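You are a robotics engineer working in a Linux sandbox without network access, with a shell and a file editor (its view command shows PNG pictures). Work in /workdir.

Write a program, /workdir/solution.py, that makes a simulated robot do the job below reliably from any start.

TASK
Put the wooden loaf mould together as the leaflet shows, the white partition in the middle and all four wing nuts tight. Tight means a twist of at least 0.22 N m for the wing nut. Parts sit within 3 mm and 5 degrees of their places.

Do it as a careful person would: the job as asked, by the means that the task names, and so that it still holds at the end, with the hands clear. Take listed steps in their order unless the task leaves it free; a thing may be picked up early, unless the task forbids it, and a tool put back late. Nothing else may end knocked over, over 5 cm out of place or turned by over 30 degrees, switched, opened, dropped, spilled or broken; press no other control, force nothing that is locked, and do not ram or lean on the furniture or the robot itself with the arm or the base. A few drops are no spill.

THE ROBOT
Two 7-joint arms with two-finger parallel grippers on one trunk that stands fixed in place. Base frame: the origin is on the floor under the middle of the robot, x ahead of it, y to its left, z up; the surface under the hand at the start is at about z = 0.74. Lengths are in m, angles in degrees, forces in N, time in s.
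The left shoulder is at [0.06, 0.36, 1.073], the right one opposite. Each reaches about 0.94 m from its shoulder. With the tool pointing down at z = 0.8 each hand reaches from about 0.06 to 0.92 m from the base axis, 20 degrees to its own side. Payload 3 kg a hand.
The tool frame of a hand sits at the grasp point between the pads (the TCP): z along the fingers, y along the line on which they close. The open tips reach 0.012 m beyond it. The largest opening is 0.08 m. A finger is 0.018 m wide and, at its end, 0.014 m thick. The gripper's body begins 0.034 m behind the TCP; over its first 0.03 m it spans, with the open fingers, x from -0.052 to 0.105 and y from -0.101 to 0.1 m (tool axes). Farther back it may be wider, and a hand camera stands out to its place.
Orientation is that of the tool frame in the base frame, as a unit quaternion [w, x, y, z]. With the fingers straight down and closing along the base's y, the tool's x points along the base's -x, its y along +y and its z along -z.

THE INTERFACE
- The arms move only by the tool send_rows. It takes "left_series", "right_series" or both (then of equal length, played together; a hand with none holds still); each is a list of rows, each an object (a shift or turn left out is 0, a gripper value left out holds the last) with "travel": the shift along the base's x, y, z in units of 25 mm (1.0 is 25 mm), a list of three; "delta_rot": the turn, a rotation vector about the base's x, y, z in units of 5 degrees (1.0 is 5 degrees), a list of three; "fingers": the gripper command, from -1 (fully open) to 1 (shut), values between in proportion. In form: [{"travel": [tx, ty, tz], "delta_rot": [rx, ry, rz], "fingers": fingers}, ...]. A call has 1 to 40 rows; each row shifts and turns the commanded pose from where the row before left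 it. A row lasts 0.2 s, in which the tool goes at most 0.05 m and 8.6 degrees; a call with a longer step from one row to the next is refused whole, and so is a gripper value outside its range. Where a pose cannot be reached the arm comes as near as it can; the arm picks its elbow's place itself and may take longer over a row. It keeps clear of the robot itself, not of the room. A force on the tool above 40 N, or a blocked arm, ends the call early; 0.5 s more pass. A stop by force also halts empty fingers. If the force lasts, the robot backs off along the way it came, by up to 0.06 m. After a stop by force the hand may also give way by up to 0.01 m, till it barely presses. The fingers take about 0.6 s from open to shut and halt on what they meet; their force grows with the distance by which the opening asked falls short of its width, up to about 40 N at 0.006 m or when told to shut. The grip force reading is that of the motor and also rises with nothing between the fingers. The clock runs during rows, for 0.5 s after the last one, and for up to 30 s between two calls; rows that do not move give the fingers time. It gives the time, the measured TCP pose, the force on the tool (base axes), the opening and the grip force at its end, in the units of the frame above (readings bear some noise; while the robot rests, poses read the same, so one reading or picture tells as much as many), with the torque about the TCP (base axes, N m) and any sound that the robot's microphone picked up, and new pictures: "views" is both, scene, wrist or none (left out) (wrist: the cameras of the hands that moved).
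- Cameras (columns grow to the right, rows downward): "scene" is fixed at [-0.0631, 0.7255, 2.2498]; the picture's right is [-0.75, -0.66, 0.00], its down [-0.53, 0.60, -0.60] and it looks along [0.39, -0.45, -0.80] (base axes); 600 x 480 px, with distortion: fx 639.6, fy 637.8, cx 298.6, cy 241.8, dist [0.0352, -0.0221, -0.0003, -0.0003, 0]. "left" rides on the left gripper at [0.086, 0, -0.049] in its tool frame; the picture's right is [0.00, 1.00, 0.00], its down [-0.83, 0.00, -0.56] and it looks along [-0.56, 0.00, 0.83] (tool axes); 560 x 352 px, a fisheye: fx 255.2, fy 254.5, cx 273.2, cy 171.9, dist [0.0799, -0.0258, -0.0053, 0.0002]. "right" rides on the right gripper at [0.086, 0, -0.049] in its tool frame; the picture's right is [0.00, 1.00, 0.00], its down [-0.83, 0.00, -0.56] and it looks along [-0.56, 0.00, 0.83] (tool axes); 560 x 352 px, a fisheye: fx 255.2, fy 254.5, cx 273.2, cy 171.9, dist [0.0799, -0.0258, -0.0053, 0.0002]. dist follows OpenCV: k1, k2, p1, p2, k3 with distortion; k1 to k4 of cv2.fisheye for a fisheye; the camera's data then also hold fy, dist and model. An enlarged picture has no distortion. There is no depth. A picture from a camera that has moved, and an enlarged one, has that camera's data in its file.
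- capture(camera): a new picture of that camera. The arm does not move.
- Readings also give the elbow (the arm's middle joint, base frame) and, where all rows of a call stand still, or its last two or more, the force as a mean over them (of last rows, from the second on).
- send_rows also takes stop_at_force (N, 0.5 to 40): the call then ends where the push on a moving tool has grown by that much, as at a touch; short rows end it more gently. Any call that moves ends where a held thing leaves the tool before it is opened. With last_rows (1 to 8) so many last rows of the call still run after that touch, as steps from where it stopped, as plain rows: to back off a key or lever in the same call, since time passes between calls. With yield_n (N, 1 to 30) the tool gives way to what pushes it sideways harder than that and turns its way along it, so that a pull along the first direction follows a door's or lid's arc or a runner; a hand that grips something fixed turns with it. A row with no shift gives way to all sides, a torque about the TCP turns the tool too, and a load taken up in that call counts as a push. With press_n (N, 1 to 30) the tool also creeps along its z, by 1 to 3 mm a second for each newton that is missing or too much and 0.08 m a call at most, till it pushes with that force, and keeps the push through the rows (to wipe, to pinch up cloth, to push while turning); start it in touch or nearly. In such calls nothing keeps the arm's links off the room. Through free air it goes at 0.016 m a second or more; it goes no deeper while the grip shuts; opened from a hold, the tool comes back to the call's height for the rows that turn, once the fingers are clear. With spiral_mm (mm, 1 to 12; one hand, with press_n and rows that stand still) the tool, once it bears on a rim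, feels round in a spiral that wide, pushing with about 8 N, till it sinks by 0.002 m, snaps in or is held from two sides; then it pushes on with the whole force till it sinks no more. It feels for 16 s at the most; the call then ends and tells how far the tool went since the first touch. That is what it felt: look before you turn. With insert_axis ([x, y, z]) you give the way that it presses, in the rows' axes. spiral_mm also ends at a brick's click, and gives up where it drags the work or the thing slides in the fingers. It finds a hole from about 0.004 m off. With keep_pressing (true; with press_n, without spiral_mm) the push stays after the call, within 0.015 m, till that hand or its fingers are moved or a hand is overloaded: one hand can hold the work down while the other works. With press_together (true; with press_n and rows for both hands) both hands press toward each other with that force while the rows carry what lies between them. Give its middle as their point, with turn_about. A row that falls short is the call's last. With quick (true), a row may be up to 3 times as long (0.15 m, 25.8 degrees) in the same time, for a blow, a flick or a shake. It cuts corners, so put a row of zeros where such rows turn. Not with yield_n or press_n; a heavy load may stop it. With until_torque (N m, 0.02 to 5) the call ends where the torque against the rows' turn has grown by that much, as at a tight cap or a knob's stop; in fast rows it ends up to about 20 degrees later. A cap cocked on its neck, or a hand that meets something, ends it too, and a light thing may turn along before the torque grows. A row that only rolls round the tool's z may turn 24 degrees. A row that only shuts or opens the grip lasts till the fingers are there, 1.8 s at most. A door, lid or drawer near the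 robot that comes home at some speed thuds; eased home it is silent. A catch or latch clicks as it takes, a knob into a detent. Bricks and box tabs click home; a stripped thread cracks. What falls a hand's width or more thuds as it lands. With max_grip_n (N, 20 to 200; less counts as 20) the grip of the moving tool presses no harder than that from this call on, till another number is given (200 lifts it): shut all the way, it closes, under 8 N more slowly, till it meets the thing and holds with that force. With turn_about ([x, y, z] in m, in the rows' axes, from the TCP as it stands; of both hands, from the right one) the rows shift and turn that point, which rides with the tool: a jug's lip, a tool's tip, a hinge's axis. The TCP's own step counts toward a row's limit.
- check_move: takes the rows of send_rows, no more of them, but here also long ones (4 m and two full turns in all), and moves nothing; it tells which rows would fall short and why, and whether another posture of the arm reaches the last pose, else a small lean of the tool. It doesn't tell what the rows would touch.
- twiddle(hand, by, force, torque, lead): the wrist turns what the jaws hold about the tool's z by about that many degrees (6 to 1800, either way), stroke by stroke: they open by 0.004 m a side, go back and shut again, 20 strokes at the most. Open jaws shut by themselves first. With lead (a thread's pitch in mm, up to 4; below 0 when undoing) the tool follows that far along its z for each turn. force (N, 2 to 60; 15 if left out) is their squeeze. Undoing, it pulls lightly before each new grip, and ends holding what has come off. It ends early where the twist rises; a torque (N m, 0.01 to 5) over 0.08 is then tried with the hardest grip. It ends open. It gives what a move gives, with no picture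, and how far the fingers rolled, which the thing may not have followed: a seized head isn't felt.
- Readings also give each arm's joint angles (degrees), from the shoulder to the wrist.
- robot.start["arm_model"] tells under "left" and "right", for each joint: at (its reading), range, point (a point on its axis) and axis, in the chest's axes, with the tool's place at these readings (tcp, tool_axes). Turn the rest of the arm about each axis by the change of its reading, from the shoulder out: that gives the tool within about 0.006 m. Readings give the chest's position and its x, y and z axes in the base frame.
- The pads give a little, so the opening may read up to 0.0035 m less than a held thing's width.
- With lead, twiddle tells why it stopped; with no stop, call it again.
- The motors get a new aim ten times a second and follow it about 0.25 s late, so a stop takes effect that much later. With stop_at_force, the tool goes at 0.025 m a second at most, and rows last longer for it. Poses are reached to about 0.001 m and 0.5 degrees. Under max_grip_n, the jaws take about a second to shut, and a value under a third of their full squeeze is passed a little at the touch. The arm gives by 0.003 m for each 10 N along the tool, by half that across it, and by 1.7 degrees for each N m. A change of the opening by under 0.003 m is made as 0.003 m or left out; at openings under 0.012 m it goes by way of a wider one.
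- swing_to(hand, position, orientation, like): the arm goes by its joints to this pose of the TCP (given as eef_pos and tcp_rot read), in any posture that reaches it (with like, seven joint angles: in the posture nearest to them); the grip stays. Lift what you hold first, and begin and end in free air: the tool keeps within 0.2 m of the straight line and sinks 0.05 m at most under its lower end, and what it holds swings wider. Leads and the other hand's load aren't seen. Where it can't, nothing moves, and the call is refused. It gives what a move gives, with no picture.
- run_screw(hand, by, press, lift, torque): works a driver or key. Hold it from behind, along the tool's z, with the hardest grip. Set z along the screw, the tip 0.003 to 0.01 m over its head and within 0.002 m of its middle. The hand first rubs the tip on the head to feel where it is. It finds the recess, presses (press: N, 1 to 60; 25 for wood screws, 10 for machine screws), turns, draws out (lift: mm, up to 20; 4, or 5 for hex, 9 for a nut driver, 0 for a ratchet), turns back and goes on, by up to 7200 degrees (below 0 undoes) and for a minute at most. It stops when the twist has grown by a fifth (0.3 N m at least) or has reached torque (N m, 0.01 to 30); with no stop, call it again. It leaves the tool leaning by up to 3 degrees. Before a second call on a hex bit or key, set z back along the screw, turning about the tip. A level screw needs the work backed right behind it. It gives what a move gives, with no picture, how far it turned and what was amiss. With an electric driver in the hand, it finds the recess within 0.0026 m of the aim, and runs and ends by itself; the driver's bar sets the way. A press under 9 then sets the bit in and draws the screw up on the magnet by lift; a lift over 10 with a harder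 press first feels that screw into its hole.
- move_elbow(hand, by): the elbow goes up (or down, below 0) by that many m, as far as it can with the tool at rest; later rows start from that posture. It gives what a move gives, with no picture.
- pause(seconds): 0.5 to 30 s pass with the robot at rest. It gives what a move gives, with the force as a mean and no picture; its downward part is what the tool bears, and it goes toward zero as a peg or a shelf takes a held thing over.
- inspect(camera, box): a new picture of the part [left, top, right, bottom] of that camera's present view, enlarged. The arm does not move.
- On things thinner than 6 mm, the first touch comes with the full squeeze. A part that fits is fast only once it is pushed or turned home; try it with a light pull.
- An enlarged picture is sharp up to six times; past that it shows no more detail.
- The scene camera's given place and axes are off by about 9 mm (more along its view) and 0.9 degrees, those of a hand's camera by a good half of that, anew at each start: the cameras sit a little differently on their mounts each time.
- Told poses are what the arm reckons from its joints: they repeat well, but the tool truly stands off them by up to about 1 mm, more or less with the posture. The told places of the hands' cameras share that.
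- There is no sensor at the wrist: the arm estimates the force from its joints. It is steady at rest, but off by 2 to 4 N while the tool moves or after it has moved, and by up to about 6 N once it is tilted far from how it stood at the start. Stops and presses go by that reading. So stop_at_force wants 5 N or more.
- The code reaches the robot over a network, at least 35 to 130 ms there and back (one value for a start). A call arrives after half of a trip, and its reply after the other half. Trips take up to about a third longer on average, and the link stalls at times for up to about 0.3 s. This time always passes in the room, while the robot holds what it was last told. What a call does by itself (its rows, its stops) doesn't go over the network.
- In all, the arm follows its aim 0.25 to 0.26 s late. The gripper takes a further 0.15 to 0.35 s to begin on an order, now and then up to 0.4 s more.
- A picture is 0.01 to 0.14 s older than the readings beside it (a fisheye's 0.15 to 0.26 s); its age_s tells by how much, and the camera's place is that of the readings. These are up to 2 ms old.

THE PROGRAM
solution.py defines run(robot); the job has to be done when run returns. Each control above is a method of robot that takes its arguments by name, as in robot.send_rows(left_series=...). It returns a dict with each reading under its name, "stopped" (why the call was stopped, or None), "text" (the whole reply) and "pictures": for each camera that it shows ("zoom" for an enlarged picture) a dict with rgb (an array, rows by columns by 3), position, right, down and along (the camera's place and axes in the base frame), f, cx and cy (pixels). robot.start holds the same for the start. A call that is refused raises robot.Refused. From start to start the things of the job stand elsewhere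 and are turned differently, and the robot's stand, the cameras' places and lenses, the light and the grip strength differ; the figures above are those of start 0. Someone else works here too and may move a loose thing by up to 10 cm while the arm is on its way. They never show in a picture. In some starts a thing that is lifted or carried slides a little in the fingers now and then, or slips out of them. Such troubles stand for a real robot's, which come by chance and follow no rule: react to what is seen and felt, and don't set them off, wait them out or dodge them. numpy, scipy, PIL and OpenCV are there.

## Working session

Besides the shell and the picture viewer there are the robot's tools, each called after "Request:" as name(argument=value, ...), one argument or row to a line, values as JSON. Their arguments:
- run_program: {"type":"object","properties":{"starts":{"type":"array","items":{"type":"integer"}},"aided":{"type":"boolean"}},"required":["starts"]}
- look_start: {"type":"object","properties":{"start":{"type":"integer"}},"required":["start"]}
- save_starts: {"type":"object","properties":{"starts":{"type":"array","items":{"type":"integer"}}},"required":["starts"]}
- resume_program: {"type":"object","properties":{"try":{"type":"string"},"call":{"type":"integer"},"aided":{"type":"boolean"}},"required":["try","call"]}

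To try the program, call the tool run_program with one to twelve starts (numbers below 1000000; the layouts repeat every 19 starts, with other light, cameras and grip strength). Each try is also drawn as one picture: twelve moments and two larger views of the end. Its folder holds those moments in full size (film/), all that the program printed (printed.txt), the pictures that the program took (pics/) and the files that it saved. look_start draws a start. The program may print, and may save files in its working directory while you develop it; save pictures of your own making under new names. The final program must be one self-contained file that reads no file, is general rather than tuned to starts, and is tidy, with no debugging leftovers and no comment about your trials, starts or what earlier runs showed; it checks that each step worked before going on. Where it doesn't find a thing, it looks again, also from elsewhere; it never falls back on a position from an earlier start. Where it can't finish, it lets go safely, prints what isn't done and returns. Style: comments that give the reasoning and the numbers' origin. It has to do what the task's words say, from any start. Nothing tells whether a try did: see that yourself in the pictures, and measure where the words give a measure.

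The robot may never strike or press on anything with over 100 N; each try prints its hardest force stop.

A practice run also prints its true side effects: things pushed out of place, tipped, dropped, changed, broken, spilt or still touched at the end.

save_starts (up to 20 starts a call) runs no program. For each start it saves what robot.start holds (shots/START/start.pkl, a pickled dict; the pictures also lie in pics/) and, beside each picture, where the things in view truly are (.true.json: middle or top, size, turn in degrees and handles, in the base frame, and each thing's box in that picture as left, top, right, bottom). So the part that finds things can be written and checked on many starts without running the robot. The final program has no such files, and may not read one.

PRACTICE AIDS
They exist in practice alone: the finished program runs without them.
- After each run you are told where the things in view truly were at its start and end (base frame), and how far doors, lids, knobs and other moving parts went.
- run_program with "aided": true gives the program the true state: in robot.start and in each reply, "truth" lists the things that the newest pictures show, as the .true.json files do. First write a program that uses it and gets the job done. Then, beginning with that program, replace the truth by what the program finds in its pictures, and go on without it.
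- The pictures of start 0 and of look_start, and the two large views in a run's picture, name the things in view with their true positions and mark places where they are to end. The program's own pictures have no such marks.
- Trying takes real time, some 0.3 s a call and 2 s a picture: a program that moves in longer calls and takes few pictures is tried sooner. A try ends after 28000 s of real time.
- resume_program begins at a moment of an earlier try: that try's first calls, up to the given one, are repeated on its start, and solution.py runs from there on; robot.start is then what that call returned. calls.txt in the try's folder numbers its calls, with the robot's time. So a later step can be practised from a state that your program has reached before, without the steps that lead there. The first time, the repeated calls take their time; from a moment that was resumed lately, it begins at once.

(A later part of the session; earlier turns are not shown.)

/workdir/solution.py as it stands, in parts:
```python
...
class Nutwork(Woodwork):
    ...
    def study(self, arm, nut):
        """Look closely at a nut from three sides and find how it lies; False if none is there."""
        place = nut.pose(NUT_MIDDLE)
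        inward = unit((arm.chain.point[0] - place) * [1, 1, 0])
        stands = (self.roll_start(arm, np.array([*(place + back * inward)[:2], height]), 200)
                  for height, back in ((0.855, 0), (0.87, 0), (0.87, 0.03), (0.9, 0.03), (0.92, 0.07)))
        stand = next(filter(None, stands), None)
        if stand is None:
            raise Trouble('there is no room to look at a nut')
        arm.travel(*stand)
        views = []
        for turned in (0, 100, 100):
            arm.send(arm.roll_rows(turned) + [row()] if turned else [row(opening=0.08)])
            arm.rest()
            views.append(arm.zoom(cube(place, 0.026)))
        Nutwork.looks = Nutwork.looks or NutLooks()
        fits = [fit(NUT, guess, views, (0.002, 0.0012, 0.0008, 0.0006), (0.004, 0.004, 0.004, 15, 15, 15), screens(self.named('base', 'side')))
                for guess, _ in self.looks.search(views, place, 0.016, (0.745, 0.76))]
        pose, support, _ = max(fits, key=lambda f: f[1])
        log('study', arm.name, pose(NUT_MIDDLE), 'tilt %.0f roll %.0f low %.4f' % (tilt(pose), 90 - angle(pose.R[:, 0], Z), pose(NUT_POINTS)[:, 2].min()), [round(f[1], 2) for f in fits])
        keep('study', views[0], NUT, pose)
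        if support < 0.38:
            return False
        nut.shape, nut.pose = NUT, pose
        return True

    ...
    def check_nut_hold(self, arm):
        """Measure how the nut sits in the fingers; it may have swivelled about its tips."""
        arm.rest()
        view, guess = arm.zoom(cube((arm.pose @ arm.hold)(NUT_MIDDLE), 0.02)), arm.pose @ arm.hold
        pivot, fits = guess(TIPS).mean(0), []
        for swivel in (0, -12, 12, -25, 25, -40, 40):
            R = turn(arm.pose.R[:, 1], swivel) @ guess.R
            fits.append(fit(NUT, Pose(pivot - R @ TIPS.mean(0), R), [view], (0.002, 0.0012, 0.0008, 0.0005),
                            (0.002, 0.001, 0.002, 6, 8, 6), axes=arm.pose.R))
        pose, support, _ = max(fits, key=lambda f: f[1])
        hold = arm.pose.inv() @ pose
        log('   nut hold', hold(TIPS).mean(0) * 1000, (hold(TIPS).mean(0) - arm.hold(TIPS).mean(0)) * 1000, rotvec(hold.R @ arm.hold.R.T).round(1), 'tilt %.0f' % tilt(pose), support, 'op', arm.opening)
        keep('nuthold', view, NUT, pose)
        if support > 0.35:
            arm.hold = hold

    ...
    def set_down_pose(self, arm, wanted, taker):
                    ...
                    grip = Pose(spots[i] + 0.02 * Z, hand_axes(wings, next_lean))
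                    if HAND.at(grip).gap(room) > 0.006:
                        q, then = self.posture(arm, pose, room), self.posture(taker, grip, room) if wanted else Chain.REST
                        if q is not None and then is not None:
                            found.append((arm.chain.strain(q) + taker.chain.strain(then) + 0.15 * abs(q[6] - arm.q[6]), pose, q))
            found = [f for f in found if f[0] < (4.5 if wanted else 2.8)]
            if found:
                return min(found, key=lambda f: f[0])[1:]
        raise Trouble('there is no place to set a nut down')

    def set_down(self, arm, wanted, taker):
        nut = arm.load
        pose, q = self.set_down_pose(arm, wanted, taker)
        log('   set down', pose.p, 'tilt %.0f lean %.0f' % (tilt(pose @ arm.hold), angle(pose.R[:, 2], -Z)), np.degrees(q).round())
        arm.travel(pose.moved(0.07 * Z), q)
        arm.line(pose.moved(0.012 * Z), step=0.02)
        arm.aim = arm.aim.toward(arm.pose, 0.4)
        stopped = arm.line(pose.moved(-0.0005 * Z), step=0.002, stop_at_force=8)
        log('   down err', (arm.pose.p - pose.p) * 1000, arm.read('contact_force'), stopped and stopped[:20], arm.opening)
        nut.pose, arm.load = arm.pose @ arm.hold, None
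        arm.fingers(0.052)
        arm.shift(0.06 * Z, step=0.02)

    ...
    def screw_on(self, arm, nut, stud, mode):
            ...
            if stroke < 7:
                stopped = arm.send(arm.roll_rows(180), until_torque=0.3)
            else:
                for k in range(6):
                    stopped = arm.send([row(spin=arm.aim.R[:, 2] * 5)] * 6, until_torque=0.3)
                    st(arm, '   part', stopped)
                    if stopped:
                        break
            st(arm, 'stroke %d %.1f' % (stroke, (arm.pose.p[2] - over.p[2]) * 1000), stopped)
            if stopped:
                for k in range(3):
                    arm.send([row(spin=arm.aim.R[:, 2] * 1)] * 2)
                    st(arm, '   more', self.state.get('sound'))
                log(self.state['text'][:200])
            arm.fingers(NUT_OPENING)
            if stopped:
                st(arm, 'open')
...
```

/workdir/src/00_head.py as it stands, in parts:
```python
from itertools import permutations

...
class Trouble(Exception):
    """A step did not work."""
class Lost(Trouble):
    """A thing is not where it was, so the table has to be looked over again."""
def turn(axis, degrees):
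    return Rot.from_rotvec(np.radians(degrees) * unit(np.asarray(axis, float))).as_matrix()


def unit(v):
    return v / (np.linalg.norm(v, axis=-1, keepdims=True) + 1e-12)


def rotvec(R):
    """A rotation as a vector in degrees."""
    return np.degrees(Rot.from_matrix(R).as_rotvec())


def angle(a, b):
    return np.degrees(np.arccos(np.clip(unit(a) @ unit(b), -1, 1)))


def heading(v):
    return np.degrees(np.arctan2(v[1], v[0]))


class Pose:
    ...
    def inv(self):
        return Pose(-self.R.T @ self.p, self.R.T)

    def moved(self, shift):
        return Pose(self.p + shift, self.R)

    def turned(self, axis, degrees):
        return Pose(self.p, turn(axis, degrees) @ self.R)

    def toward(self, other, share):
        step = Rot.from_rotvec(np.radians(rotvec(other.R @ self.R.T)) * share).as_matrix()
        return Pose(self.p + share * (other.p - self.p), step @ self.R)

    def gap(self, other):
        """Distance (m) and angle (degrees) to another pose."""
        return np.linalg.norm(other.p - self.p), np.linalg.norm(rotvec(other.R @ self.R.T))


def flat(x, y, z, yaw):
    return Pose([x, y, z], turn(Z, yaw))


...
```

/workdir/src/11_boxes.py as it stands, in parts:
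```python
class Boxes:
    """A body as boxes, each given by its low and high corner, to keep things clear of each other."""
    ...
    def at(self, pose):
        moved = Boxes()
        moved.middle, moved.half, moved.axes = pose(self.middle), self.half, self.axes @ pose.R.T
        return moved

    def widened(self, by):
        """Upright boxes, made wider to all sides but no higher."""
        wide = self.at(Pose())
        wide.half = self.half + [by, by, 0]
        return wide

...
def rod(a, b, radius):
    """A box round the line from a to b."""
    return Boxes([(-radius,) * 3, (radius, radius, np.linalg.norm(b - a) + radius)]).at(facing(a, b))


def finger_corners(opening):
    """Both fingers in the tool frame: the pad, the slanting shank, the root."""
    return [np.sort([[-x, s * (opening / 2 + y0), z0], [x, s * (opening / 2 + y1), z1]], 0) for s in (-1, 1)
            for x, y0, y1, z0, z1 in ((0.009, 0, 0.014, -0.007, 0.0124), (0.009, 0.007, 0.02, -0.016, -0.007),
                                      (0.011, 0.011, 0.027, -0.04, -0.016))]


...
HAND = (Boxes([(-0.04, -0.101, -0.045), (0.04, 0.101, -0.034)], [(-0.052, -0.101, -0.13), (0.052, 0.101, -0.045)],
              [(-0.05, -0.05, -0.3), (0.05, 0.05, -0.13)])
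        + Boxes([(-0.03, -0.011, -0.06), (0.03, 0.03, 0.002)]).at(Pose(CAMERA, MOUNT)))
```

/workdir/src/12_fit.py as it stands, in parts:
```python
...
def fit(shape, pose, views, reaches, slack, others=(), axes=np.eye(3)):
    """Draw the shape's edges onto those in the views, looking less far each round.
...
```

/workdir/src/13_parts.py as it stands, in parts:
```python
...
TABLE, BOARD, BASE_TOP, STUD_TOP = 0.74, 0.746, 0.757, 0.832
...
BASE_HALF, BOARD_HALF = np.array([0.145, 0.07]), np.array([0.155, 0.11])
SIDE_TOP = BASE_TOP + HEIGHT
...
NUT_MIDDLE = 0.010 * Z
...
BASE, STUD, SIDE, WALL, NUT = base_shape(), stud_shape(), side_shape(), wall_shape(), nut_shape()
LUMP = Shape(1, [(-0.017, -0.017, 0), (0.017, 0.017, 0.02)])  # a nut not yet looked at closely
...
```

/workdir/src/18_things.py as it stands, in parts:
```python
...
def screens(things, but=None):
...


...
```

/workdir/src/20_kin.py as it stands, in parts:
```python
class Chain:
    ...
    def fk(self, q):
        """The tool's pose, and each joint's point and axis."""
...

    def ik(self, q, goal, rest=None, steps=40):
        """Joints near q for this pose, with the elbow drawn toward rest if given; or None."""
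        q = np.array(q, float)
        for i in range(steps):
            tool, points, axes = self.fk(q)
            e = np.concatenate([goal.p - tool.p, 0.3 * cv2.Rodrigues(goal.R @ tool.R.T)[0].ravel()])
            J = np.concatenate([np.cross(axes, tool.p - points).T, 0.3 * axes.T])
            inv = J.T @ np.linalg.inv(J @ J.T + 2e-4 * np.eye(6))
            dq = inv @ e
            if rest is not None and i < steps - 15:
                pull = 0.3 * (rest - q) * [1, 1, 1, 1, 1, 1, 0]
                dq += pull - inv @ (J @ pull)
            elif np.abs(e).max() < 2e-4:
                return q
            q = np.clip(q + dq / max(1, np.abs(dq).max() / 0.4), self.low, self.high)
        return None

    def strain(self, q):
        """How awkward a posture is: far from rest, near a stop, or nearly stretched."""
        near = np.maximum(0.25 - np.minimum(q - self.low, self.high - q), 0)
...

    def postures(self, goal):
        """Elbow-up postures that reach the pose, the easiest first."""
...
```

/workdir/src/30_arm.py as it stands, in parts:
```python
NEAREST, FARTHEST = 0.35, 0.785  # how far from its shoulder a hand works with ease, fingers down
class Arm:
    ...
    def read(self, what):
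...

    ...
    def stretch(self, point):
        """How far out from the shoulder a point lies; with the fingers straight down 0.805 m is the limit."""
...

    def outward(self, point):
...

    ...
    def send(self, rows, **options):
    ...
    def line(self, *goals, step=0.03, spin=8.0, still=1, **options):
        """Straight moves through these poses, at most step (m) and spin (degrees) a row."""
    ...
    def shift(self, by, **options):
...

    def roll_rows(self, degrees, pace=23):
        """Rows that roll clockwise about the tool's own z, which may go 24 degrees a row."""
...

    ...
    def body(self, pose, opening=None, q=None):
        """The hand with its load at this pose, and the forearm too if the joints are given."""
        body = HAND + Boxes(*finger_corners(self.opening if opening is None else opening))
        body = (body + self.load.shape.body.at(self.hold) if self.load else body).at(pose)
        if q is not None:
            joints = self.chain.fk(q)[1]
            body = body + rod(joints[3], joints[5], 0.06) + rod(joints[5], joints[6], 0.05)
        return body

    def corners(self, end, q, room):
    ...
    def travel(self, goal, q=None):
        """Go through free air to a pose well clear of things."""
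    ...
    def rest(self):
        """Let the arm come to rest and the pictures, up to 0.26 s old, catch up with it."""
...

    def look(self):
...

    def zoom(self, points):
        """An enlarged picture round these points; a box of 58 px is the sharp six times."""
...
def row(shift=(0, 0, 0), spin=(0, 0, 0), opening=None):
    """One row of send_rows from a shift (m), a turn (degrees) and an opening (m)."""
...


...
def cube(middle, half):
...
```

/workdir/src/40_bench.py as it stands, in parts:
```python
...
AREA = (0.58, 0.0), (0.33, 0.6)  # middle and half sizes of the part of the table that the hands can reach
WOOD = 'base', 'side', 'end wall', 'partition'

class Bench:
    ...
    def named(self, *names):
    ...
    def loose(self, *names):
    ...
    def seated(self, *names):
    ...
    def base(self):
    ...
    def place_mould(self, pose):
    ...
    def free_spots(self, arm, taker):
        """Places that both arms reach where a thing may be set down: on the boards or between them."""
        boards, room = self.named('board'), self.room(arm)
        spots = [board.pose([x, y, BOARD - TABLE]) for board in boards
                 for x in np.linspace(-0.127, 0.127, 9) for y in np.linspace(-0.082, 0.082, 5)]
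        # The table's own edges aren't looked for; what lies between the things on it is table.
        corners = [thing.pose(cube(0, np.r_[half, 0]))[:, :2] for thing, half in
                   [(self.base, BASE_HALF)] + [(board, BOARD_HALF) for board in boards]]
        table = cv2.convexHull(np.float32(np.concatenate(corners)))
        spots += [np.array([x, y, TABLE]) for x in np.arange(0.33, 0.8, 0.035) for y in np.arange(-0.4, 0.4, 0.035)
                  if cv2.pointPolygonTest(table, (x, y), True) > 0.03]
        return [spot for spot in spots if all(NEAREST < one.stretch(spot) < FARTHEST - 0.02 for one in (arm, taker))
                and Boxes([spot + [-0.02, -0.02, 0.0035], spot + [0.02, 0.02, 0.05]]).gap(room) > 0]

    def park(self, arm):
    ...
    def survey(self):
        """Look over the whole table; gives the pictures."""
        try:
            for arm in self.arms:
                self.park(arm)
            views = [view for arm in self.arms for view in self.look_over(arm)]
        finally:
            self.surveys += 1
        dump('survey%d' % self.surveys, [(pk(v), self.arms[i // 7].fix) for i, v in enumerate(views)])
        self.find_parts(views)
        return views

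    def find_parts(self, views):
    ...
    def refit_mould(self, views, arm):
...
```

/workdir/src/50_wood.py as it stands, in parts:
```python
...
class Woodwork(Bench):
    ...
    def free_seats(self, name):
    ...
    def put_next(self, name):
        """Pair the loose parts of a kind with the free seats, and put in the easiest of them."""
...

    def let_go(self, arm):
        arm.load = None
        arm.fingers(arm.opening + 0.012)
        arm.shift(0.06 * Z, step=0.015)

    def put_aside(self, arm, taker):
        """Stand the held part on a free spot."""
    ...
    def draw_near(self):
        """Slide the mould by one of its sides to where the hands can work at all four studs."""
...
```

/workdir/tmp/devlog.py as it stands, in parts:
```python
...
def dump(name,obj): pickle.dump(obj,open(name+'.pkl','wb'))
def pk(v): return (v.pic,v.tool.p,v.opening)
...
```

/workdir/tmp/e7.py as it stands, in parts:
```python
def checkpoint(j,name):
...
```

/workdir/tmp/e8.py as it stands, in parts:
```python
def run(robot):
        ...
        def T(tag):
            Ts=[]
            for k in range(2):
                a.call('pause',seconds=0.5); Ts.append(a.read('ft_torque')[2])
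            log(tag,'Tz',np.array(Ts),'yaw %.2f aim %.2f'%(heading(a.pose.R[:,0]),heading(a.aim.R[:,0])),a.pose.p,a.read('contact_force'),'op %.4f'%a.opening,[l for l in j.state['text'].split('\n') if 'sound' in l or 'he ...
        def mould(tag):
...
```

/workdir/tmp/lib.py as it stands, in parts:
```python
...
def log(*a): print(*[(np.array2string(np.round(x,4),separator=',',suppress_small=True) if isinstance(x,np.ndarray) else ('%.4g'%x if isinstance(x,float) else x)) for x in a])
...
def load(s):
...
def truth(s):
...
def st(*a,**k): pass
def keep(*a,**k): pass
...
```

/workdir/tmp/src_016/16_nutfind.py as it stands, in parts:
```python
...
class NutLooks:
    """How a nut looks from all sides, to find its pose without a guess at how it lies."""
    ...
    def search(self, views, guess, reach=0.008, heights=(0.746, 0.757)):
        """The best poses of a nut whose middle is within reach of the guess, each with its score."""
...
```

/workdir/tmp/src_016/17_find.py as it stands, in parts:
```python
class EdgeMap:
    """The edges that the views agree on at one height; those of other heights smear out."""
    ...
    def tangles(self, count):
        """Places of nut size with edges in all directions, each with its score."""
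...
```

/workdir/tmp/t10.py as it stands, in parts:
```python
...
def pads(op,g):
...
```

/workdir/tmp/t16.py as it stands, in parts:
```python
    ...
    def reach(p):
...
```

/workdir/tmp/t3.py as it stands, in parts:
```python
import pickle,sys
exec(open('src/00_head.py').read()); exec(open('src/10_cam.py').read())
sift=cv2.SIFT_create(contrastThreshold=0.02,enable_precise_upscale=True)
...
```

```bash
cd /workdir && cat > src/60_nuts.py <<'EOF'


TIPS = np.array([[0.0174, 0, 0.0148], [-0.0174, 0, 0.0148]])  # where the pads meet a nut's wings
SPAN = 0.0346       # the opening that reads with a nut held so
NUT_OPENING = 0.045  # 5 mm to spare on either side of the wings
NUT_POINTS = NUT.marks[:, 0]
RIGHTS_ITSELF = 30  # a nut let go at less tilt falls onto its seat; by its shape it tips over from about 38


class Nut(Thing):
    """A wing nut. On its stud, wings is their heading and wound how far it has been screwed on, in degrees."""
    def __init__(self, middle):
        super().__init__('nut', LUMP, Pose(middle - NUT_MIDDLE))
        self.wings, self.wound, self.tight = 0.0, 0.0, False


def tilt(pose):
    return angle(pose.R[:, 2], Z)


def tilts(hold):
    """A held nut's tilt for each lean that the hand can take just above the table."""
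    return {lean: tilt(Pose(R=hand_axes(0, lean)) @ hold) for lean in range(-39, 64, 3)}


def has_room(pose, room, width=SPAN):
    """Whether the hand can be here, open or shut on a nut, and come here from above; it may touch the floor."""
    fingers = Boxes(*finger_corners(NUT_OPENING), *finger_corners(width))
    return (fingers.at(pose).gap(room) > -0.0002 and HAND.at(pose).gap(room) > 0.003
            and all((HAND + fingers).at(pose.moved(up * Z)).gap(room) > 0.0005 for up in (0.003, 0.015, 0.04, 0.08)))


def posture_for(arm, pose, room):
    """A posture for the hand 0.07 m above this pose, from which it can come down to it; or None."""
    for q in arm.chain.postures(pose.moved(0.07 * Z)):
        low = arm.chain.ik(q, pose)
        if low is not None and arm.chain.forearm(low).gap(room) > 0:
            return q
    return None


def tip_grips(nut, room, leans):
    """Hand poses that take a nut by its wing tips, each with how far (mm) the lower tip lies within the pad."""
    tips, found = nut.pose(TIPS), []
    low, high = tips[np.argsort(tips[:, 2])]
    level, slope = unit((high - low) * [1, 1, 0]), 90 - angle(high - low, Z)
    for yaw, lean in product((heading(level) - 90, heading(level) + 90), leans):
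        # The hand may follow the wings' slope in part; friction holds up to 16 degrees of what remains.
        for inset, share in product((8, 6, 4.5, 3.5, 2.7, 2, 1.5, 1.1), (0, 0.5, 1) if slope > 6 else (0,)):
            R = turn(np.cross(level, Z), share * slope) @ hand_axes(yaw, lean)
            # The lower tip goes to the pad's lowest corner, and the nut midway between the pads.
            spot = np.array([-np.sign(lean) * (9 - inset) / 1000, (low - tips.mean(0)) @ R[:, 1], (12.4 - inset) / 1000])
            if slope * (1 - share) < 16 and has_room(Pose(low - R @ spot, R), room):
                found.append((Pose(low - R @ spot, R), inset))
                break
    return found


def rough_grips(nut, room):
    """Hand poses that get some hold of a nut however it lies, each with how far (degrees) it is held askew."""
    points, middle, found = nut.pose(NUT_POINTS), nut.pose(0.007 * Z), []
    for yaw, lean in product(range(0, 360, 15), (0, -18, 18, -33, 33)):
        for inset in (6, 4, 2, 0, -2):
            R = hand_axes(yaw, lean)
            pose = Pose(middle - R @ [-np.sign(lean) * 0.004, 0, (12.4 - inset) / 1000], R)
            local = pose.inv()(points)
            local = local[(np.abs(local[:, 0]) < 0.008) & (local[:, 2] < 0.0114)]
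            if len(local) > 20:
                a, b = (local[s * local[:, 1] > (s * local[:, 1]).max() - 0.0005].mean(0) for s in (-1, 1))
                pose = pose.moved(R[:, 1] * (a[1] + b[1]) / 2)
                if b[1] - a[1] > 0.009 and angle(b - a, Y) < 30 and has_room(pose, room, b[1] - a[1]):
                    found.append((pose, angle(b - a, Y) - 2 * inset))
                    break
    return found


class Nutwork(Woodwork):
    """Finding the nuts and standing them on their seats."""
    def __init__(self, robot):
        super().__init__(robot)
        self.looks, self.duds = NutLooks(), []

    def find_parts(self, views):
        """Also take the places that look most like the nuts still missing."""
        super().find_parts(views)
        tall = sum((thing.body for thing in self.things if thing.name != 'board'), Boxes())
        cleats = [board.pose(middle) for board in self.named('board')
                  for middle, half in zip(board.shape.body.middle, board.shape.body.half) if 0.005 < half[0] < 0.01]
        found = []
        for place, score in EdgeMap(views, 0.752, *AREA, screens(self.things), 0.002).tangles(40):
            if (score > 0.06 and Boxes([place - 0.002, place + [0.002, 0.002, 0.2]]).gap(tall) > 0.004
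                    and min(arm.stretch(place) for arm in self.arms) < 0.83):
                doubts = sum(np.linalg.norm(place - other) < 0.012 for other in cleats + self.duds)
                found.append((score / 2 ** doubts, place))
        found.sort(key=lambda spot: -spot[0])
        log('spots', [(p[:2].round(3).tolist(), round(float(s), 2)) for s, p in found[:7]])
        self.things += [Nut(place) for _, place in found[:4 - len(self.named('nut'))]]

    def roll_room(self, arm, pose, q):
        """How far (degrees) the hand, fingers down, can roll back and on within its last joint's stops and clear of things."""
        room, chain, ends = self.room(arm), arm.chain, []
        for step in (-5, 5):
            roll = 0
            while (chain.low[6] < q[6] + chain.clockwise * np.radians(roll + step) < chain.high[6]
                   and HAND.at(pose.turned(-Z, roll + step)).gap(room) > 0.005):
                roll += step
            ends.append(roll)
        return ends

    def stand_over(self, arm, place, above, sweep, yaws=(0, 90, 180, 270)):
        """Bring the hand, fingers down, above a place where it can roll through the sweep; False if it can't."""
        options = []
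        for pose in (Pose(place, hand_axes(yaw)) for yaw in yaws):
            for q in arm.chain.postures(pose.moved(above * Z)):
                if np.ptp(self.roll_room(arm, pose, q)) >= sweep:
                    options.append((arm.chain.strain(q) + 0.1 * abs(q[6] - arm.q[6]), pose.moved(above * Z), q))
        if options:
            arm.travel(*min(options, key=lambda option: option[0])[1:])
        return bool(options)

    def study(self, arm, nut):
        """Look closely at a nut from three sides, and find how it lies."""
        place = nut.pose(NUT_MIDDLE)
        far = arm.stretch(place)
        for height, back in ((0.855, 0), (0.87, 0.025), (0.9, 0.05), (0.92, 0.08)):
            stand = place + (np.clip(far - back, NEAREST, FARTHEST) - far) * arm.outward(place)
            if self.stand_over(arm, np.r_[stand[:2], height], 0, 240):
                break
        else:
            raise Trouble('there is no room to look at a nut')
        back, on = self.roll_room(arm, arm.aim, arm.q)
        first, way = (max(back, -240), 1) if -back < on else (min(on, 240), -1)
        views = []
        arm.fingers(0.08)
        for roll in (first, *[way * min(on - back, 240) / 2] * 2):
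            arm.send(arm.roll_rows(roll) + [row()])
            arm.rest()
            views.append(arm.zoom(cube(place, 0.028)))
        dump('study%d' % self.state['t'], [(pk(v), arm.fix) for v in views] + [place])
        pose = self.looks.find(views, place, screens(self.seated(*WOOD)))
        if not pose:
            self.duds.append(place)
            raise Lost('a nut is not where it seemed to be')
        nut.shape, nut.pose = NUT, self.settled(pose)
        keep('study', views[0], NUT, pose)
        log('study', arm.name, pose(NUT_MIDDLE), 'tilt %.0f roll %.0f settled %.1f' % (tilt(pose), 90 - angle(pose.R[:, 0], Z), (nut.pose.p - pose.p)[2] * 1000))

    def settled(self, pose):
        """A nut's pose, raised or lowered onto the table or a board: the pictures tell its height to 4 mm only."""
        points = pose(NUT_POINTS)
        floor = np.full(len(points), TABLE)
        for board in self.named('board'):
            floor[(np.abs(board.pose.inv()(points)[:, :2]) < BOARD_HALF - 0.0025).all(1)] = BOARD
        drop = (points[:, 2] - floor).min()
        return pose.moved(-drop * Z) if abs(drop) < 0.005 else pose

    def come_down(self, arm, pose, q):
        """Lower the hand to a pose, or onto the floor just about there; False if it is held up before."""
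        arm.travel(pose.moved(0.07 * Z), q)
        if not arm.load:
            arm.fingers(NUT_OPENING)
        arm.line(pose.moved(0.025 * Z), step=0.02, still=0)
        if not arm.line(pose.moved(0.008 * Z), step=0.005, stop_at_force=12):
            # The arm lands up to a millimetre off; what it reads here is made good on the last bit.
            arm.aim = arm.aim.toward(arm.pose, 0.4)
            arm.line(pose.moved(-0.001 * Z), step=0.002, stop_at_force=8)
        log('   down err', (arm.pose.p - pose.p) * 1000, arm.read('contact_force'), self.state['stopped'] and self.state['stopped'][:20])
        return arm.pose.p[2] < pose.p[2] + 0.003

    def pinch(self, arm, nut, grip, q):
        """Lift a nut at this grip; False if the fingers didn't get it."""
        if self.come_down(arm, grip, q):
            arm.fingers(0, max_grip_n=200)
            st(arm, 'pinched')
        if not 0.006 < arm.opening < 0.04:
            self.let_go(arm)
            return False
        hold = arm.pose.inv() @ nut.pose
        arm.load, arm.hold = nut, hold.moved(-Y * hold(TIPS)[:, 1].mean()) if abs(arm.opening - SPAN) < 0.002 else hold
        arm.shift(0.014 * Z, step=0.005, still=0)
        arm.shift(0.03 * Z, step=0.015)
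        return True

    def check_nut_hold(self, arm, view):
        """Measure how a nut sits in the fingers: it may have swivelled about its tips, or slid. False if unclear."""
        near = product((0, -12, 12), [0], (0, -0.002, 0.002))
        far = product((0, -20, 20, -40, 40), np.arange(-2, 3) * 0.003, np.arange(-2, 3) * 0.003)
        fits = []
        for starts in (near, far):
            for swivel, x, z in starts:
                R = turn(Y, swivel) @ arm.hold.R
                guess = arm.pose @ Pose(arm.hold(TIPS).mean(0) + [x, 0, z] - R @ TIPS.mean(0), R)
                fits.append(fit(NUT, guess, [view], (0.002, 0.0012, 0.0008, 0.0005), (0.002, 0.001, 0.002, 6, 8, 6),
                                axes=arm.pose.R))
            pose, support, _ = max(fits, key=lambda f: f[1])
            if support > 0.6:
                break
        hold = arm.pose.inv() @ pose
        log('   nut hold', hold(TIPS).mean(0) * 1000, (hold(TIPS).mean(0) - arm.hold(TIPS).mean(0)) * 1000, rotvec(hold.R @ arm.hold.R.T).round(1), 'tilt %.0f' % tilt(pose), support, 'op', arm.opening, len(fits))
        dump('hold%d' % self.state['t'], (pk(view), arm.fix, arm.hold.p, arm.hold.R, self.base.pose.p, self.base.pose.R))
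        keep('nuthold', view, NUT, pose)
        if support > 0.45:
            arm.hold = hold
        return support > 0.45

    def resting_place(self, arm, taker):
        """A hand pose and posture that set the held nut down for the taker.

        It is to stand upright if the hand can lean so far, or else lie on its side, with room for the
        leaning grip that rights it next.
        """
        room, leaning = self.room(arm), tilts(arm.hold)
        misses = {lean: (max(t - 12, 0) if t < RIGHTS_ITSELF else 25 + abs(t - 88)) + 0.02 * abs(lean)
                  for lean, t in leaning.items()}
        options = [(misses[lean] + 15 * np.linalg.norm(spot - arm.pose.p) + 40 * max(taker.stretch(spot) - 0.65, 0), lean, spot)
                   for spot in self.free_spots(arm, taker) for lean in sorted(misses, key=misses.get)[:12]]
        for _, lean, spot in sorted(options, key=lambda option: option[0]):
            found = []
            for yaw in range(0, 360, 30):
                R = hand_axes(yaw, lean)
                points = arm.hold(NUT_POINTS) @ R.T
                pose = Pose(spot - [*points.mean(0)[:2], points[:, 2].min()], R)
                lying = leaning[lean] >= RIGHTS_ITSELF
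                then = Pose(spot + 0.02 * Z, hand_axes(heading(-R @ arm.hold.R[:, 2]), -24) if lying else hand_axes(yaw))
                if HAND.at(then).gap(room) > 0.008 and has_room(pose, room.widened(0.003), arm.opening):
                    q, next_q = posture_for(arm, pose, room), posture_for(taker, then, room)
                    if q is not None and next_q is not None and max(arm.chain.strain(q), taker.chain.strain(next_q)) < 2.6:
                        found.append((arm.chain.strain(q) + taker.chain.strain(next_q) + 0.15 * abs(q[6] - arm.q[6]), pose, q))
            if found:
                return min(found, key=lambda f: f[0])[1:]
        raise Trouble('there is no place to set a nut down')

    def set_down(self, arm, taker):
        nut, (pose, q) = arm.load, self.resting_place(arm, taker)
        log('   set down', pose.p, 'tilt %.0f lean %.0f' % (tilt(pose @ arm.hold), angle(pose.R[:, 2], -Z)), np.degrees(q).round())
        self.come_down(arm, pose, q)
        nut.pose = arm.pose @ arm.hold
        self.let_go(arm, 0.052)

    def turning_grip(self, arm, nut):
        """The grip, with its posture, after which a nut can be set down the nearest to upright."""
        room = self.room(arm, nut).widened(0.0015)

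        def tips():
            for pose, inset in tip_grips(nut, room, (0, -4, 4, -12, -20, -26, -31, -35, 15, 30, 40, 46, 51)):
                left = min(tilts(pose.inv() @ nut.pose).values()) + 3  # the farthest leans aren't to be had everywhere
                yield pose, (max(left - 15, 0) if left < RIGHTS_ITSELF else 30 + left / 5) + 25 / inset

        for grips in (tips, lambda: rough_grips(nut, room)):
            for pose, cost in sorted(grips(), key=lambda grip: grip[1]):
                q = posture_for(arm, pose, room)
                if q is not None and arm.chain.strain(q) < 2.8:
                    log('   pick lean %.0f cost %.0f' % (angle(pose.R[:, 2], -Z) * np.sign(pose.R[2, 0]), cost), grips is tips, np.degrees(q).round())
                    return pose, q
        raise Trouble('no grip was found for a nut')

    def turn_over(self, arm, nut, taker):
        """Take a nut up and set it down again, as near upright as may be and in the taker's reach."""
        if self.pinch(arm, nut, *self.turning_grip(arm, nut)):
            if abs(arm.opening - SPAN) < 0.002:
                arm.rest()
                self.check_nut_hold(arm, arm.zoom(cube((arm.pose @ arm.hold)(NUT_MIDDLE), 0.022)))
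            self.set_down(arm, taker)
EOF
cat > src/70_screw.py <<'EOF'


TIGHT = 0.3      # N m that the twist has to read; 0.22 is asked, and the mean of the readings is good to 0.05
FREE_RUN = 1500  # degrees that a nut surely runs free: it starts 5.5 mm above its seat, and the pitch is 1 mm
FORK_HEIGHT = SIDE_TOP + 0.017  # the TCP's, with the fingertips 4.5 mm above the side


class Job(Nutwork):
    """Screwing the nuts on, and the job as a whole."""
    def touch(self, arm):
        """Lower the held nut till it bears, and leave it pressing with about 3 N; gives the hand's height."""
        stopped = arm.shift(-0.018 * Z, step=0.0015, stop_at_force=8, still=0)
        st(arm, 'touch', stopped and stopped[:20])
        arm.shift(-0.001 * Z)
        st(arm, 'pressed')
        return arm.pose.p[2]

    def find_stud(self, view, guess, others):
        """The place of a stud's top at the guess's height, or None."""
        fits = [fit(STUD, Pose(guess + [x, y, 0]), [view], (0.0015, 0.0008, 0.0004),
                    (0.002, 0.002, 0.0001, 0.01, 0.01, 0.01), others)
                for x, y in product(np.arange(-2, 3) * 0.0025, repeat=2)]
        pose, support, count = max(fits, key=lambda f: f[1] * min(f[2], 20))
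        log('   stud', (pose.p - guess) * 1000, support, count, sorted([round(f[1], 2) for f in fits if np.linalg.norm(f[0].p - pose.p) > 0.001])[-2:])
        keep('stud', view, STUD, pose)
        return pose.p if support > 0.45 else None

    def onto_stud(self, arm, seat):
        """Set the held nut onto its stud; False if it has to be gripped anew.

        It is first stood on the side, behind the stud. That levels it, tells the hand's height with the nut
        on the wood, and shows nut and stud on one plane, where a single picture gives the way between them.
        """
        for _ in range(3):
            endward = unit(seat.p * X)
            beside = seat.moved(-0.026 * endward)
            yaws = heading(self.base.pose.R @ -endward) + np.array([0, 25, -25, 45, -45])
            if not self.stand_over(arm, (self.base.pose @ beside).p + arm.hold.p[2] * Z, 0.035, 215, yaws):
                raise Trouble('the hand has no room to turn at a stud')
            self.refit_mould([arm.look()], arm)
            arm.line(Pose((self.base.pose @ beside).p - arm.aim.R @ arm.hold.p + 0.008 * Z, arm.aim.R), step=0.012)
            on_wood = self.touch(arm)
            arm.rest()
            view = arm.zoom(cube((self.base.pose @ seat.toward(beside, 0.6)).p + 0.008 * Z, 0.024))
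            clear = self.check_nut_hold(arm, view)
            nut, hand = arm.pose @ arm.hold, arm.pose
            top = self.find_stud(view, np.r_[(self.base.pose @ seat).p[:2], nut.p[2] + STUD_TOP - SIDE_TOP], [(NUT, nut)])
            arm.shift(0.015 * Z, step=0.008, still=0)
            # Off the hand's axis or aslant, the nut would bind as the hand rolls.
            if not clear or tilt(nut) > 5 or np.linalg.norm(arm.hold.p[:2]) > 0.0025:
                break
            if top is not None:
                over = hand.moved((top - nut.p) * [1, 1, 0] + 0.013 * Z)
                arm.line(over, step=0.012)
                arm.aim = arm.aim.toward(arm.pose, 0.4)
                arm.line(over)
                log('   over err', (arm.pose.p - over.p) * 1000)
                # The stud stands 9 mm above the wood, and its end goes 3.5 mm into a nut that is centred.
                height = self.touch(arm) - on_wood
                log('   height %.1f' % (height * 1000))
                if 0.002 < height < 0.0073:
                    return True
                arm.shift(0.012 * Z, step=0.006, still=0)
        arm.shift(0.03 * Z)
        return False

    def screw_on(self, arm, nut, seat):
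        """Take an upright nut by its tips, and give it its first three quarters of a turn on a stud."""
        room = self.room(arm, nut).widened(0.0015)
        nut.pose = self.settled(flat(*nut.pose(TIPS).mean(0)[:2], nut.pose.p[2], heading(nut.pose.R[:, 0])))
        grips = [(pose, posture_for(arm, pose, room)) for pose, inset in tip_grips(nut, room, [0]) if inset > 4]
        grips = [(pose, q) for pose, q in grips if q is not None]
        if not grips:
            return self.turn_over(arm, nut, arm)
        if not self.pinch(arm, nut, *min(grips, key=lambda g: arm.chain.strain(g[1]) + 0.1 * abs(g[1][6] - arm.q[6]))):
            return
        if not self.onto_stud(arm, seat):
            return self.set_down(arm, arm)
        back, on = self.roll_room(arm, arm.aim, arm.q)
        arm.send(arm.roll_rows(back, 18) + [row(), row(-0.0007 * Z)])  # as much as the thread will draw it down
        st(arm, 'rolled back %d' % back)
        arm.send(arm.roll_rows(on - back, 15) + [row()], until_torque=0.5)
        st(arm, 'rolled on %d' % (on - back), self.state['stopped'])
        held = arm.pose @ arm.hold
        nut.seat, nut.wings, nut.wound = seat, heading(held.R[:, 0]), on - back
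        self.place_mould(self.base.pose.moved((held.p - (self.base.pose @ seat).p) * [1, 1, 0]))
        self.let_go(arm, NUT_OPENING, 0.025)
        keep('started', arm.zoom(cube(nut.pose(NUT_MIDDLE), 0.025)), NUT, Pose())

    def twist(self, arm):
        """The torque against the hand's clockwise turn: a mean, since a reading under load is 0.08 N m off."""
        readings = []
        for _ in range(4):
            arm.rest()
            readings.append(arm.read('ft_torque')[2])
        log('      twist', np.array(readings), 'q7 %.0f' % np.degrees(arm.q[6]), arm.read('contact_force'), arm.opening)
        return np.mean(readings)

    def pull_tight(self, arm, most):
        """Turn on in small steps, by at most so many degrees, and open; True if the nut has taken the twist."""
        loaded = 0
        for step in range(int(min(most, 60) / 5)):
            arm.send(arm.roll_rows(5))
            loaded = self.twist(arm)
            if loaded > TIGHT + 0.13 or (step > 4 and loaded < 0.1):  # the reading's zero is up to 0.1 N m off
                break
        arm.fingers(NUT_OPENING)
        return loaded - self.twist(arm) > TIGHT

    def tighten(self, arm, nut):
        """Wind a nut down and tight, by half turns.

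        The fingers shut on its boss, with the wings standing out between them. So the pads' edges drive the
        wings, where a grip on their tips would slip at 0.1 N m.
        """
        place = np.r_[nut.pose.p[:2], FORK_HEIGHT]
        if not self.stand_over(arm, place, 0.03, 215, heading(-arm.aim.R[:, 0]) + np.arange(0, 360, 90)):
            raise Trouble('the hand has no room to turn at a stud')
        arm.fingers(NUT_OPENING)
        if arm.line(Pose(place, arm.aim.R), step=0.005, stop_at_force=10):
            raise Lost('the fingers met something on the way to a stud')
        for _ in range(24):
            back, on = self.roll_room(arm, arm.aim, arm.q)
            last = on - min(25, on - back - 200)  # some room is kept for the last pull
            start = last - 200 + (heading(arm.aim.R[:, 0]) - nut.wings - last + 200) % 180
            arm.send(arm.roll_rows(start) + [row(), row(opening=0)])
            st(arm, 'grip %d..%d' % (start, last))
            if arm.opening < 0.008:  # the stud alone is 6 mm thick
                nut.seat = None
                raise Lost('a nut has come off its stud')
            was = arm.q[6]
            stopped = arm.send(arm.roll_rows(last - start, 18 if nut.wound + last - start < FREE_RUN else 6), until_torque=0.3)
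            st(arm, 'stroke %d' % nut.wound, stopped and stopped[:60])
            if stopped:
                nut.tight = self.pull_tight(arm, self.roll_room(arm, arm.aim, arm.q)[1])
            else:
                arm.fingers(NUT_OPENING)
            nut.wound += abs(np.degrees(arm.q[6] - was))
            nut.wings = heading(arm.aim.R[:, 0]) + (10 if stopped else 0)  # under load the wings lag
            if nut.tight:
                log('TIGHT', nut.wound / 360, self.state['t'])
                arm.shift(0.05 * Z)
                keep('done', arm.zoom(cube(nut.pose(NUT_MIDDLE), 0.025)), NUT, Pose())
                return
        raise Trouble('a nut does not draw tight')

    def handiest(self, point):
        """The arm that works most easily at a point."""
        return min(self.arms, key=lambda arm: effort(arm, point))

    def put_nut(self):
        """Pair the loose nuts with the free studs and the arms, and put on the easiest of them."""
        nuts, seats = self.loose('nut'), self.free_seats('nut')
        if not nuts:
            raise Lost('a nut was not found')

        def way(nut, seat):
            place, stud = nut.pose.p, (self.base.pose @ seat).p
            handed = effort(self.handiest(place), place) + 1
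            return min(((effort(arm, stud) + min(effort(arm, place), handed) + np.linalg.norm(place - stud), arm)
                        for arm in self.arms), key=lambda option: option[0])

        order = min(permutations(seats), key=lambda order: sum(way(*pair)[0] for pair in zip(nuts, order)))
        nut, seat = min(zip(nuts, order), key=lambda pair: way(*pair)[0])
        taker = way(nut, seat)[1]
        log('NUT', nut.pose.p, seat.p, taker.name, self.state['t'])
        for _ in range(8):
            arm = taker if effort(taker, nut.pose.p) < 1 else self.handiest(nut.pose.p)
            self.study(arm, nut)
            if arm is taker and tilt(nut.pose) < 10:
                self.screw_on(arm, nut, seat)
            else:
                self.turn_over(arm, nut, taker)
            if nut.seat:
                return self.tighten(taker, nut)
        raise Trouble('a nut does not go onto its stud')

    def free_hands(self):
        """After a step has failed: put down what a hand holds, and lift the hand clear."""
        for arm in self.arms:
            if arm.load:
                arm.shift(max(0.86 - (arm.pose @ arm.hold).p[2], 0) * Z, step=0.015)
                self.set_down(arm, arm) if arm.load.name == 'nut' else self.put_aside(arm, arm)
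            elif arm.pose.p[2] < 0.9:
                self.let_go(arm)

    def missing(self):
        """What is still to do, in words."""
        wood = 6 - len(self.seated(*WOOD))
        nuts = 4 - sum(nut.tight for nut in self.seated('nut'))
        return [f'{count} {what}' for count, what in ((wood, 'wooden parts not in place'), (nuts, 'nuts not tight')) if count]

    def carry_on(self):
        """Look the table over, and do the wooden parts in the leaflet's order or, if they are all in place, the nuts."""
        self.survey()
        if self.loose(*WOOD):
            for name in ('side', 'end wall', 'partition'):
                while self.loose(name):
                    self.put_next(name)
                    if name == 'side':
                        self.draw_near()
            checkpoint(self, 'walls')
            return
        checkpoint(self, 'nuts%d' % self.surveys)
        for nut in self.seated('nut'):
            if not nut.tight:
                self.tighten(self.handiest(nut.pose.p), nut)
        while self.free_seats('nut'):
            self.put_nut()


def effort(arm, point):
    """How hard it is for an arm to work at a point, fingers down; above 1 is out of its easy reach."""
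    far = arm.stretch(point)
    return abs(far - 0.55) + 100 * max(far - FARTHEST + 0.01, NEAREST - 0.02 - far, 0)


def run(robot):
    job = Job(robot)
    for _ in range(14):
        try:
            job.free_hands()
            job.carry_on()
        except (Trouble, robot.Refused) as trouble:
            log(traceback.format_exc())
            print(f'{trouble}; looking again')
        if not job.missing():
            break
    try:
        job.free_hands()
        for arm in job.arms:
            job.park(arm)
    except (Trouble, robot.Refused) as trouble:
        print(trouble)
    print('not done: ' + ', '.join(job.missing()) if job.missing() else 'the mould is put together')
EOF
python3 - <<'EOF'
import re
def sub(f,a,b):
    s=open(f).read(); assert s.count(a)==1,(f,a,s.count(a)); open(f,'w').write(s.replace(a,b))
sub('src/00_head.py','import permutations','import permutations, product')
sub('src/30_arm.py','''        if q is not None:
            joints = self.chain.fk(q)[1]
            body = body + rod(joints[3], joints[5], 0.06) + rod(joints[5], joints[6], 0.05)
        return body
''','''        return body if q is None else body + self.chain.forearm(q)
''')
sub('src/20_kin.py','''    def ik(self''','''    def forearm(self, q):
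        joints = self.fk(q)[1]
        return rod(joints[3], joints[5], 0.06) + rod(joints[5], joints[6], 0.05)

    def ik(self''')
sub('src/50_wood.py','''    def let_go(self, arm):
        arm.load = None
        arm.fingers(arm.opening + 0.012)
        arm.shift(0.06 * Z, step=0.015)
''','''    def let_go(self, arm, opening=None, up=0.06):
        arm.load = None
        arm.fingers(opening or arm.opening + 0.012)
        arm.shift(up * Z, step=0.015)
''')
sub('src/40_bench.py','''        """Look over the whole table; gives the pictures."""''','''        """Look over the whole table."""''')
sub('src/40_bench.py','''        self.find_parts(views)
        return views
''','''        self.find_parts(views)
''')
EOF
cat >> src/16_nutfind.py <<'EOF'

    def find(self, views, guess, others):
        """The pose of a nut that lies within 0.018 m of the guess, or None."""
        def refine(start):
            return fit(NUT, start, views, (0.002, 0.0012, 0.0008, 0.0006), (0.004, 0.004, 0.004, 15, 15, 15), others)

        fits = [refine(start) for start, _ in self.search(views, guess, 0.018, (0.745, 0.76))]
        pose, support, _ = max(fits, key=lambda f: f[1])
        log('   find', [round(f[1], 2) for f in fits])
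        return pose if support > 0.38 else None
EOF
python3 - <<'EOF'
exec(open('/workdir/tmp/lib.py').read())
d=load(0)
for t,V in d['nuts']: print(t if not isinstance(t,dict) else {k:t[k] for k in t}, [(v.rgb.shape, v.p.round(3)) for v in V])
print([k for k in truth(0)][:12])
EOF
```

```text
{'name': 'wing nut', 'centre': [0.751, 0.263, 0.752], 'size': [0.036, 0.015, 0.02], 'yaw': 167.0, 'tilt': 98, 'foot_top_z': [0.74, 0.764]} [((560, 560, 3), array([0.704, 0.298, 0.918])), ((560, 560, 3), array([0.756, 0.212, 0.918]))]
{'name': 'wing nut', 'centre': [0.664, 0.386, 0.749], 'size': [0.036, 0.015, 0.02], 'yaw': -172.0, 'tilt': 141, 'foot_top_z': [0.736, 0.761]} [((560, 560, 3), array([0.617, 0.421, 0.915])), ((560, 560, 3), array([0.668, 0.334, 0.915]))]
{'name': 'wing nut', 'centre': [0.495, -0.311, 0.752], 'size': [0.036, 0.015, 0.02], 'yaw': -62.0, 'tilt': 116, 'foot_top_z': [0.741, 0.763]} [((560, 560, 3), array([ 0.441, -0.351,  0.923])), ((560, 560, 3), array([ 0.494, -0.259,  0.924]))]
{'name': 'wing nut', 'centre': [0.741, -0.371, 0.752], 'size': [0.036, 0.015, 0.02], 'yaw': -90.0, 'tilt': 116, 'foot_top_z': [0.741, 0.763]} [((560, 560, 3), array([ 0.687, -0.41 ,  0.922])), ((560, 560, 3), array([ 0.74 , -0.318,  0.923]))]
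[{'name': 'studded base board', 'centre': [0.628, -0.056, 0.786], 'size': [0.29, 0.14, 0.092], 'yaw': -35.0, 'tilt': 0, 'foot_top_z': [0.74, 0.832], 'box': [254, 268, 293, 320]}, {'name': 'grooved side', 'centre': [0.619, 0.203, 0.779], 'size': [0.27, 0.024, 0.066], 'yaw': -7.0, 'tilt': 0, 'foot_top_z': [0.746, 0.812], 'box': [180, 287, 253, 371]}, {'name': 'end wall', 'centre': [0.671, 0.299, 0.779], 'size': [0.01, 0.09, 0.066], 'yaw': -97.0, 'tilt': 0, 'foot_top_z': [0.746, 0.812], 'box': [161, 323, 188, 360]}, {'name': 'grooved side', 'centre': [0.64, -0.276, 0.779], 'size': [0.27, 0.024, 0.066], 'yaw': -6.0, 'tilt': 0, 'foot_top_z': [0.746, 0.812], 'box': [290, 185, 360, 254]}, {'name': 'end wall', 'centre': [0.671, -0.357, 0.779], 'size': [0.01, 0.09, 0.066], 'yaw': -96.0, 'tilt': 0, 'foot_top_z': [0.746, 0.812], 'box': [320, 182, 344, 214]}, {'name': 'loaf partition', 'centre': [0.663, -0.427, 0.779], 'size': [0.01, 0.09, 0.066], 'yaw': -96.0, 'tilt': 0, 'foot_top_z': [0.746, 0.812], 'box': [336, 177, 360, 202]}, {'name': 'wing nut', 'centre': [0.751, 0.263, 0.752], 'size': [0.036, 0.015, 0.02], 'yaw': 167.0, 'tilt': 98, 'foot_top_z': [0.74, 0.764], 'box': [159, 315, 170, 325]}, {'name': 'wing nut', 'centre': [0.664, 0.386, 0.749], 'size': [0.036, 0.015, 0.02], 'yaw': -172.0, 'tilt': 141, 'foot_top_z': [0.736, 0.761], 'box': [146, 367, 159, 377]}, {'name': 'wing nut', 'centre': [0.495, -0.311, 0.752], 'size': [0.036, 0.015, 0.02], 'yaw': -62.0, 'tilt': 116, 'foot_top_z': [0.741, 0.763], 'box': [364, 238, 371, 248]}, {'name': 'wing nut', 'centre': [0.741, -0.371, 0.752], 'size': [0.036, 0.015, 0.02], 'yaw': -90.0, 'tilt': 116, 'foot_top_z': [0.741, 0.763], 'box': [313, 187, 321, 195]}, {'name': 'right mould parts board', 'centre': [0.632, -0.348, 0.749], 'size': [0.22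, 0.31, 0.018], 'yaw': -96.0, 'tilt': 0, 'foot_top_z': [0.74, 0.758], 'box': [279, 169, 400, 262]}, {'name': 'left mould parts board', 'centre': [0.627, 0.274, 0.749], 'size': [0.22, 0.31, 0.018], 'yaw': -97.0, 'tilt': 0, 'foot_top_z': [0.74, 0.758], 'box': [126, 290, 265, 420]}]
```

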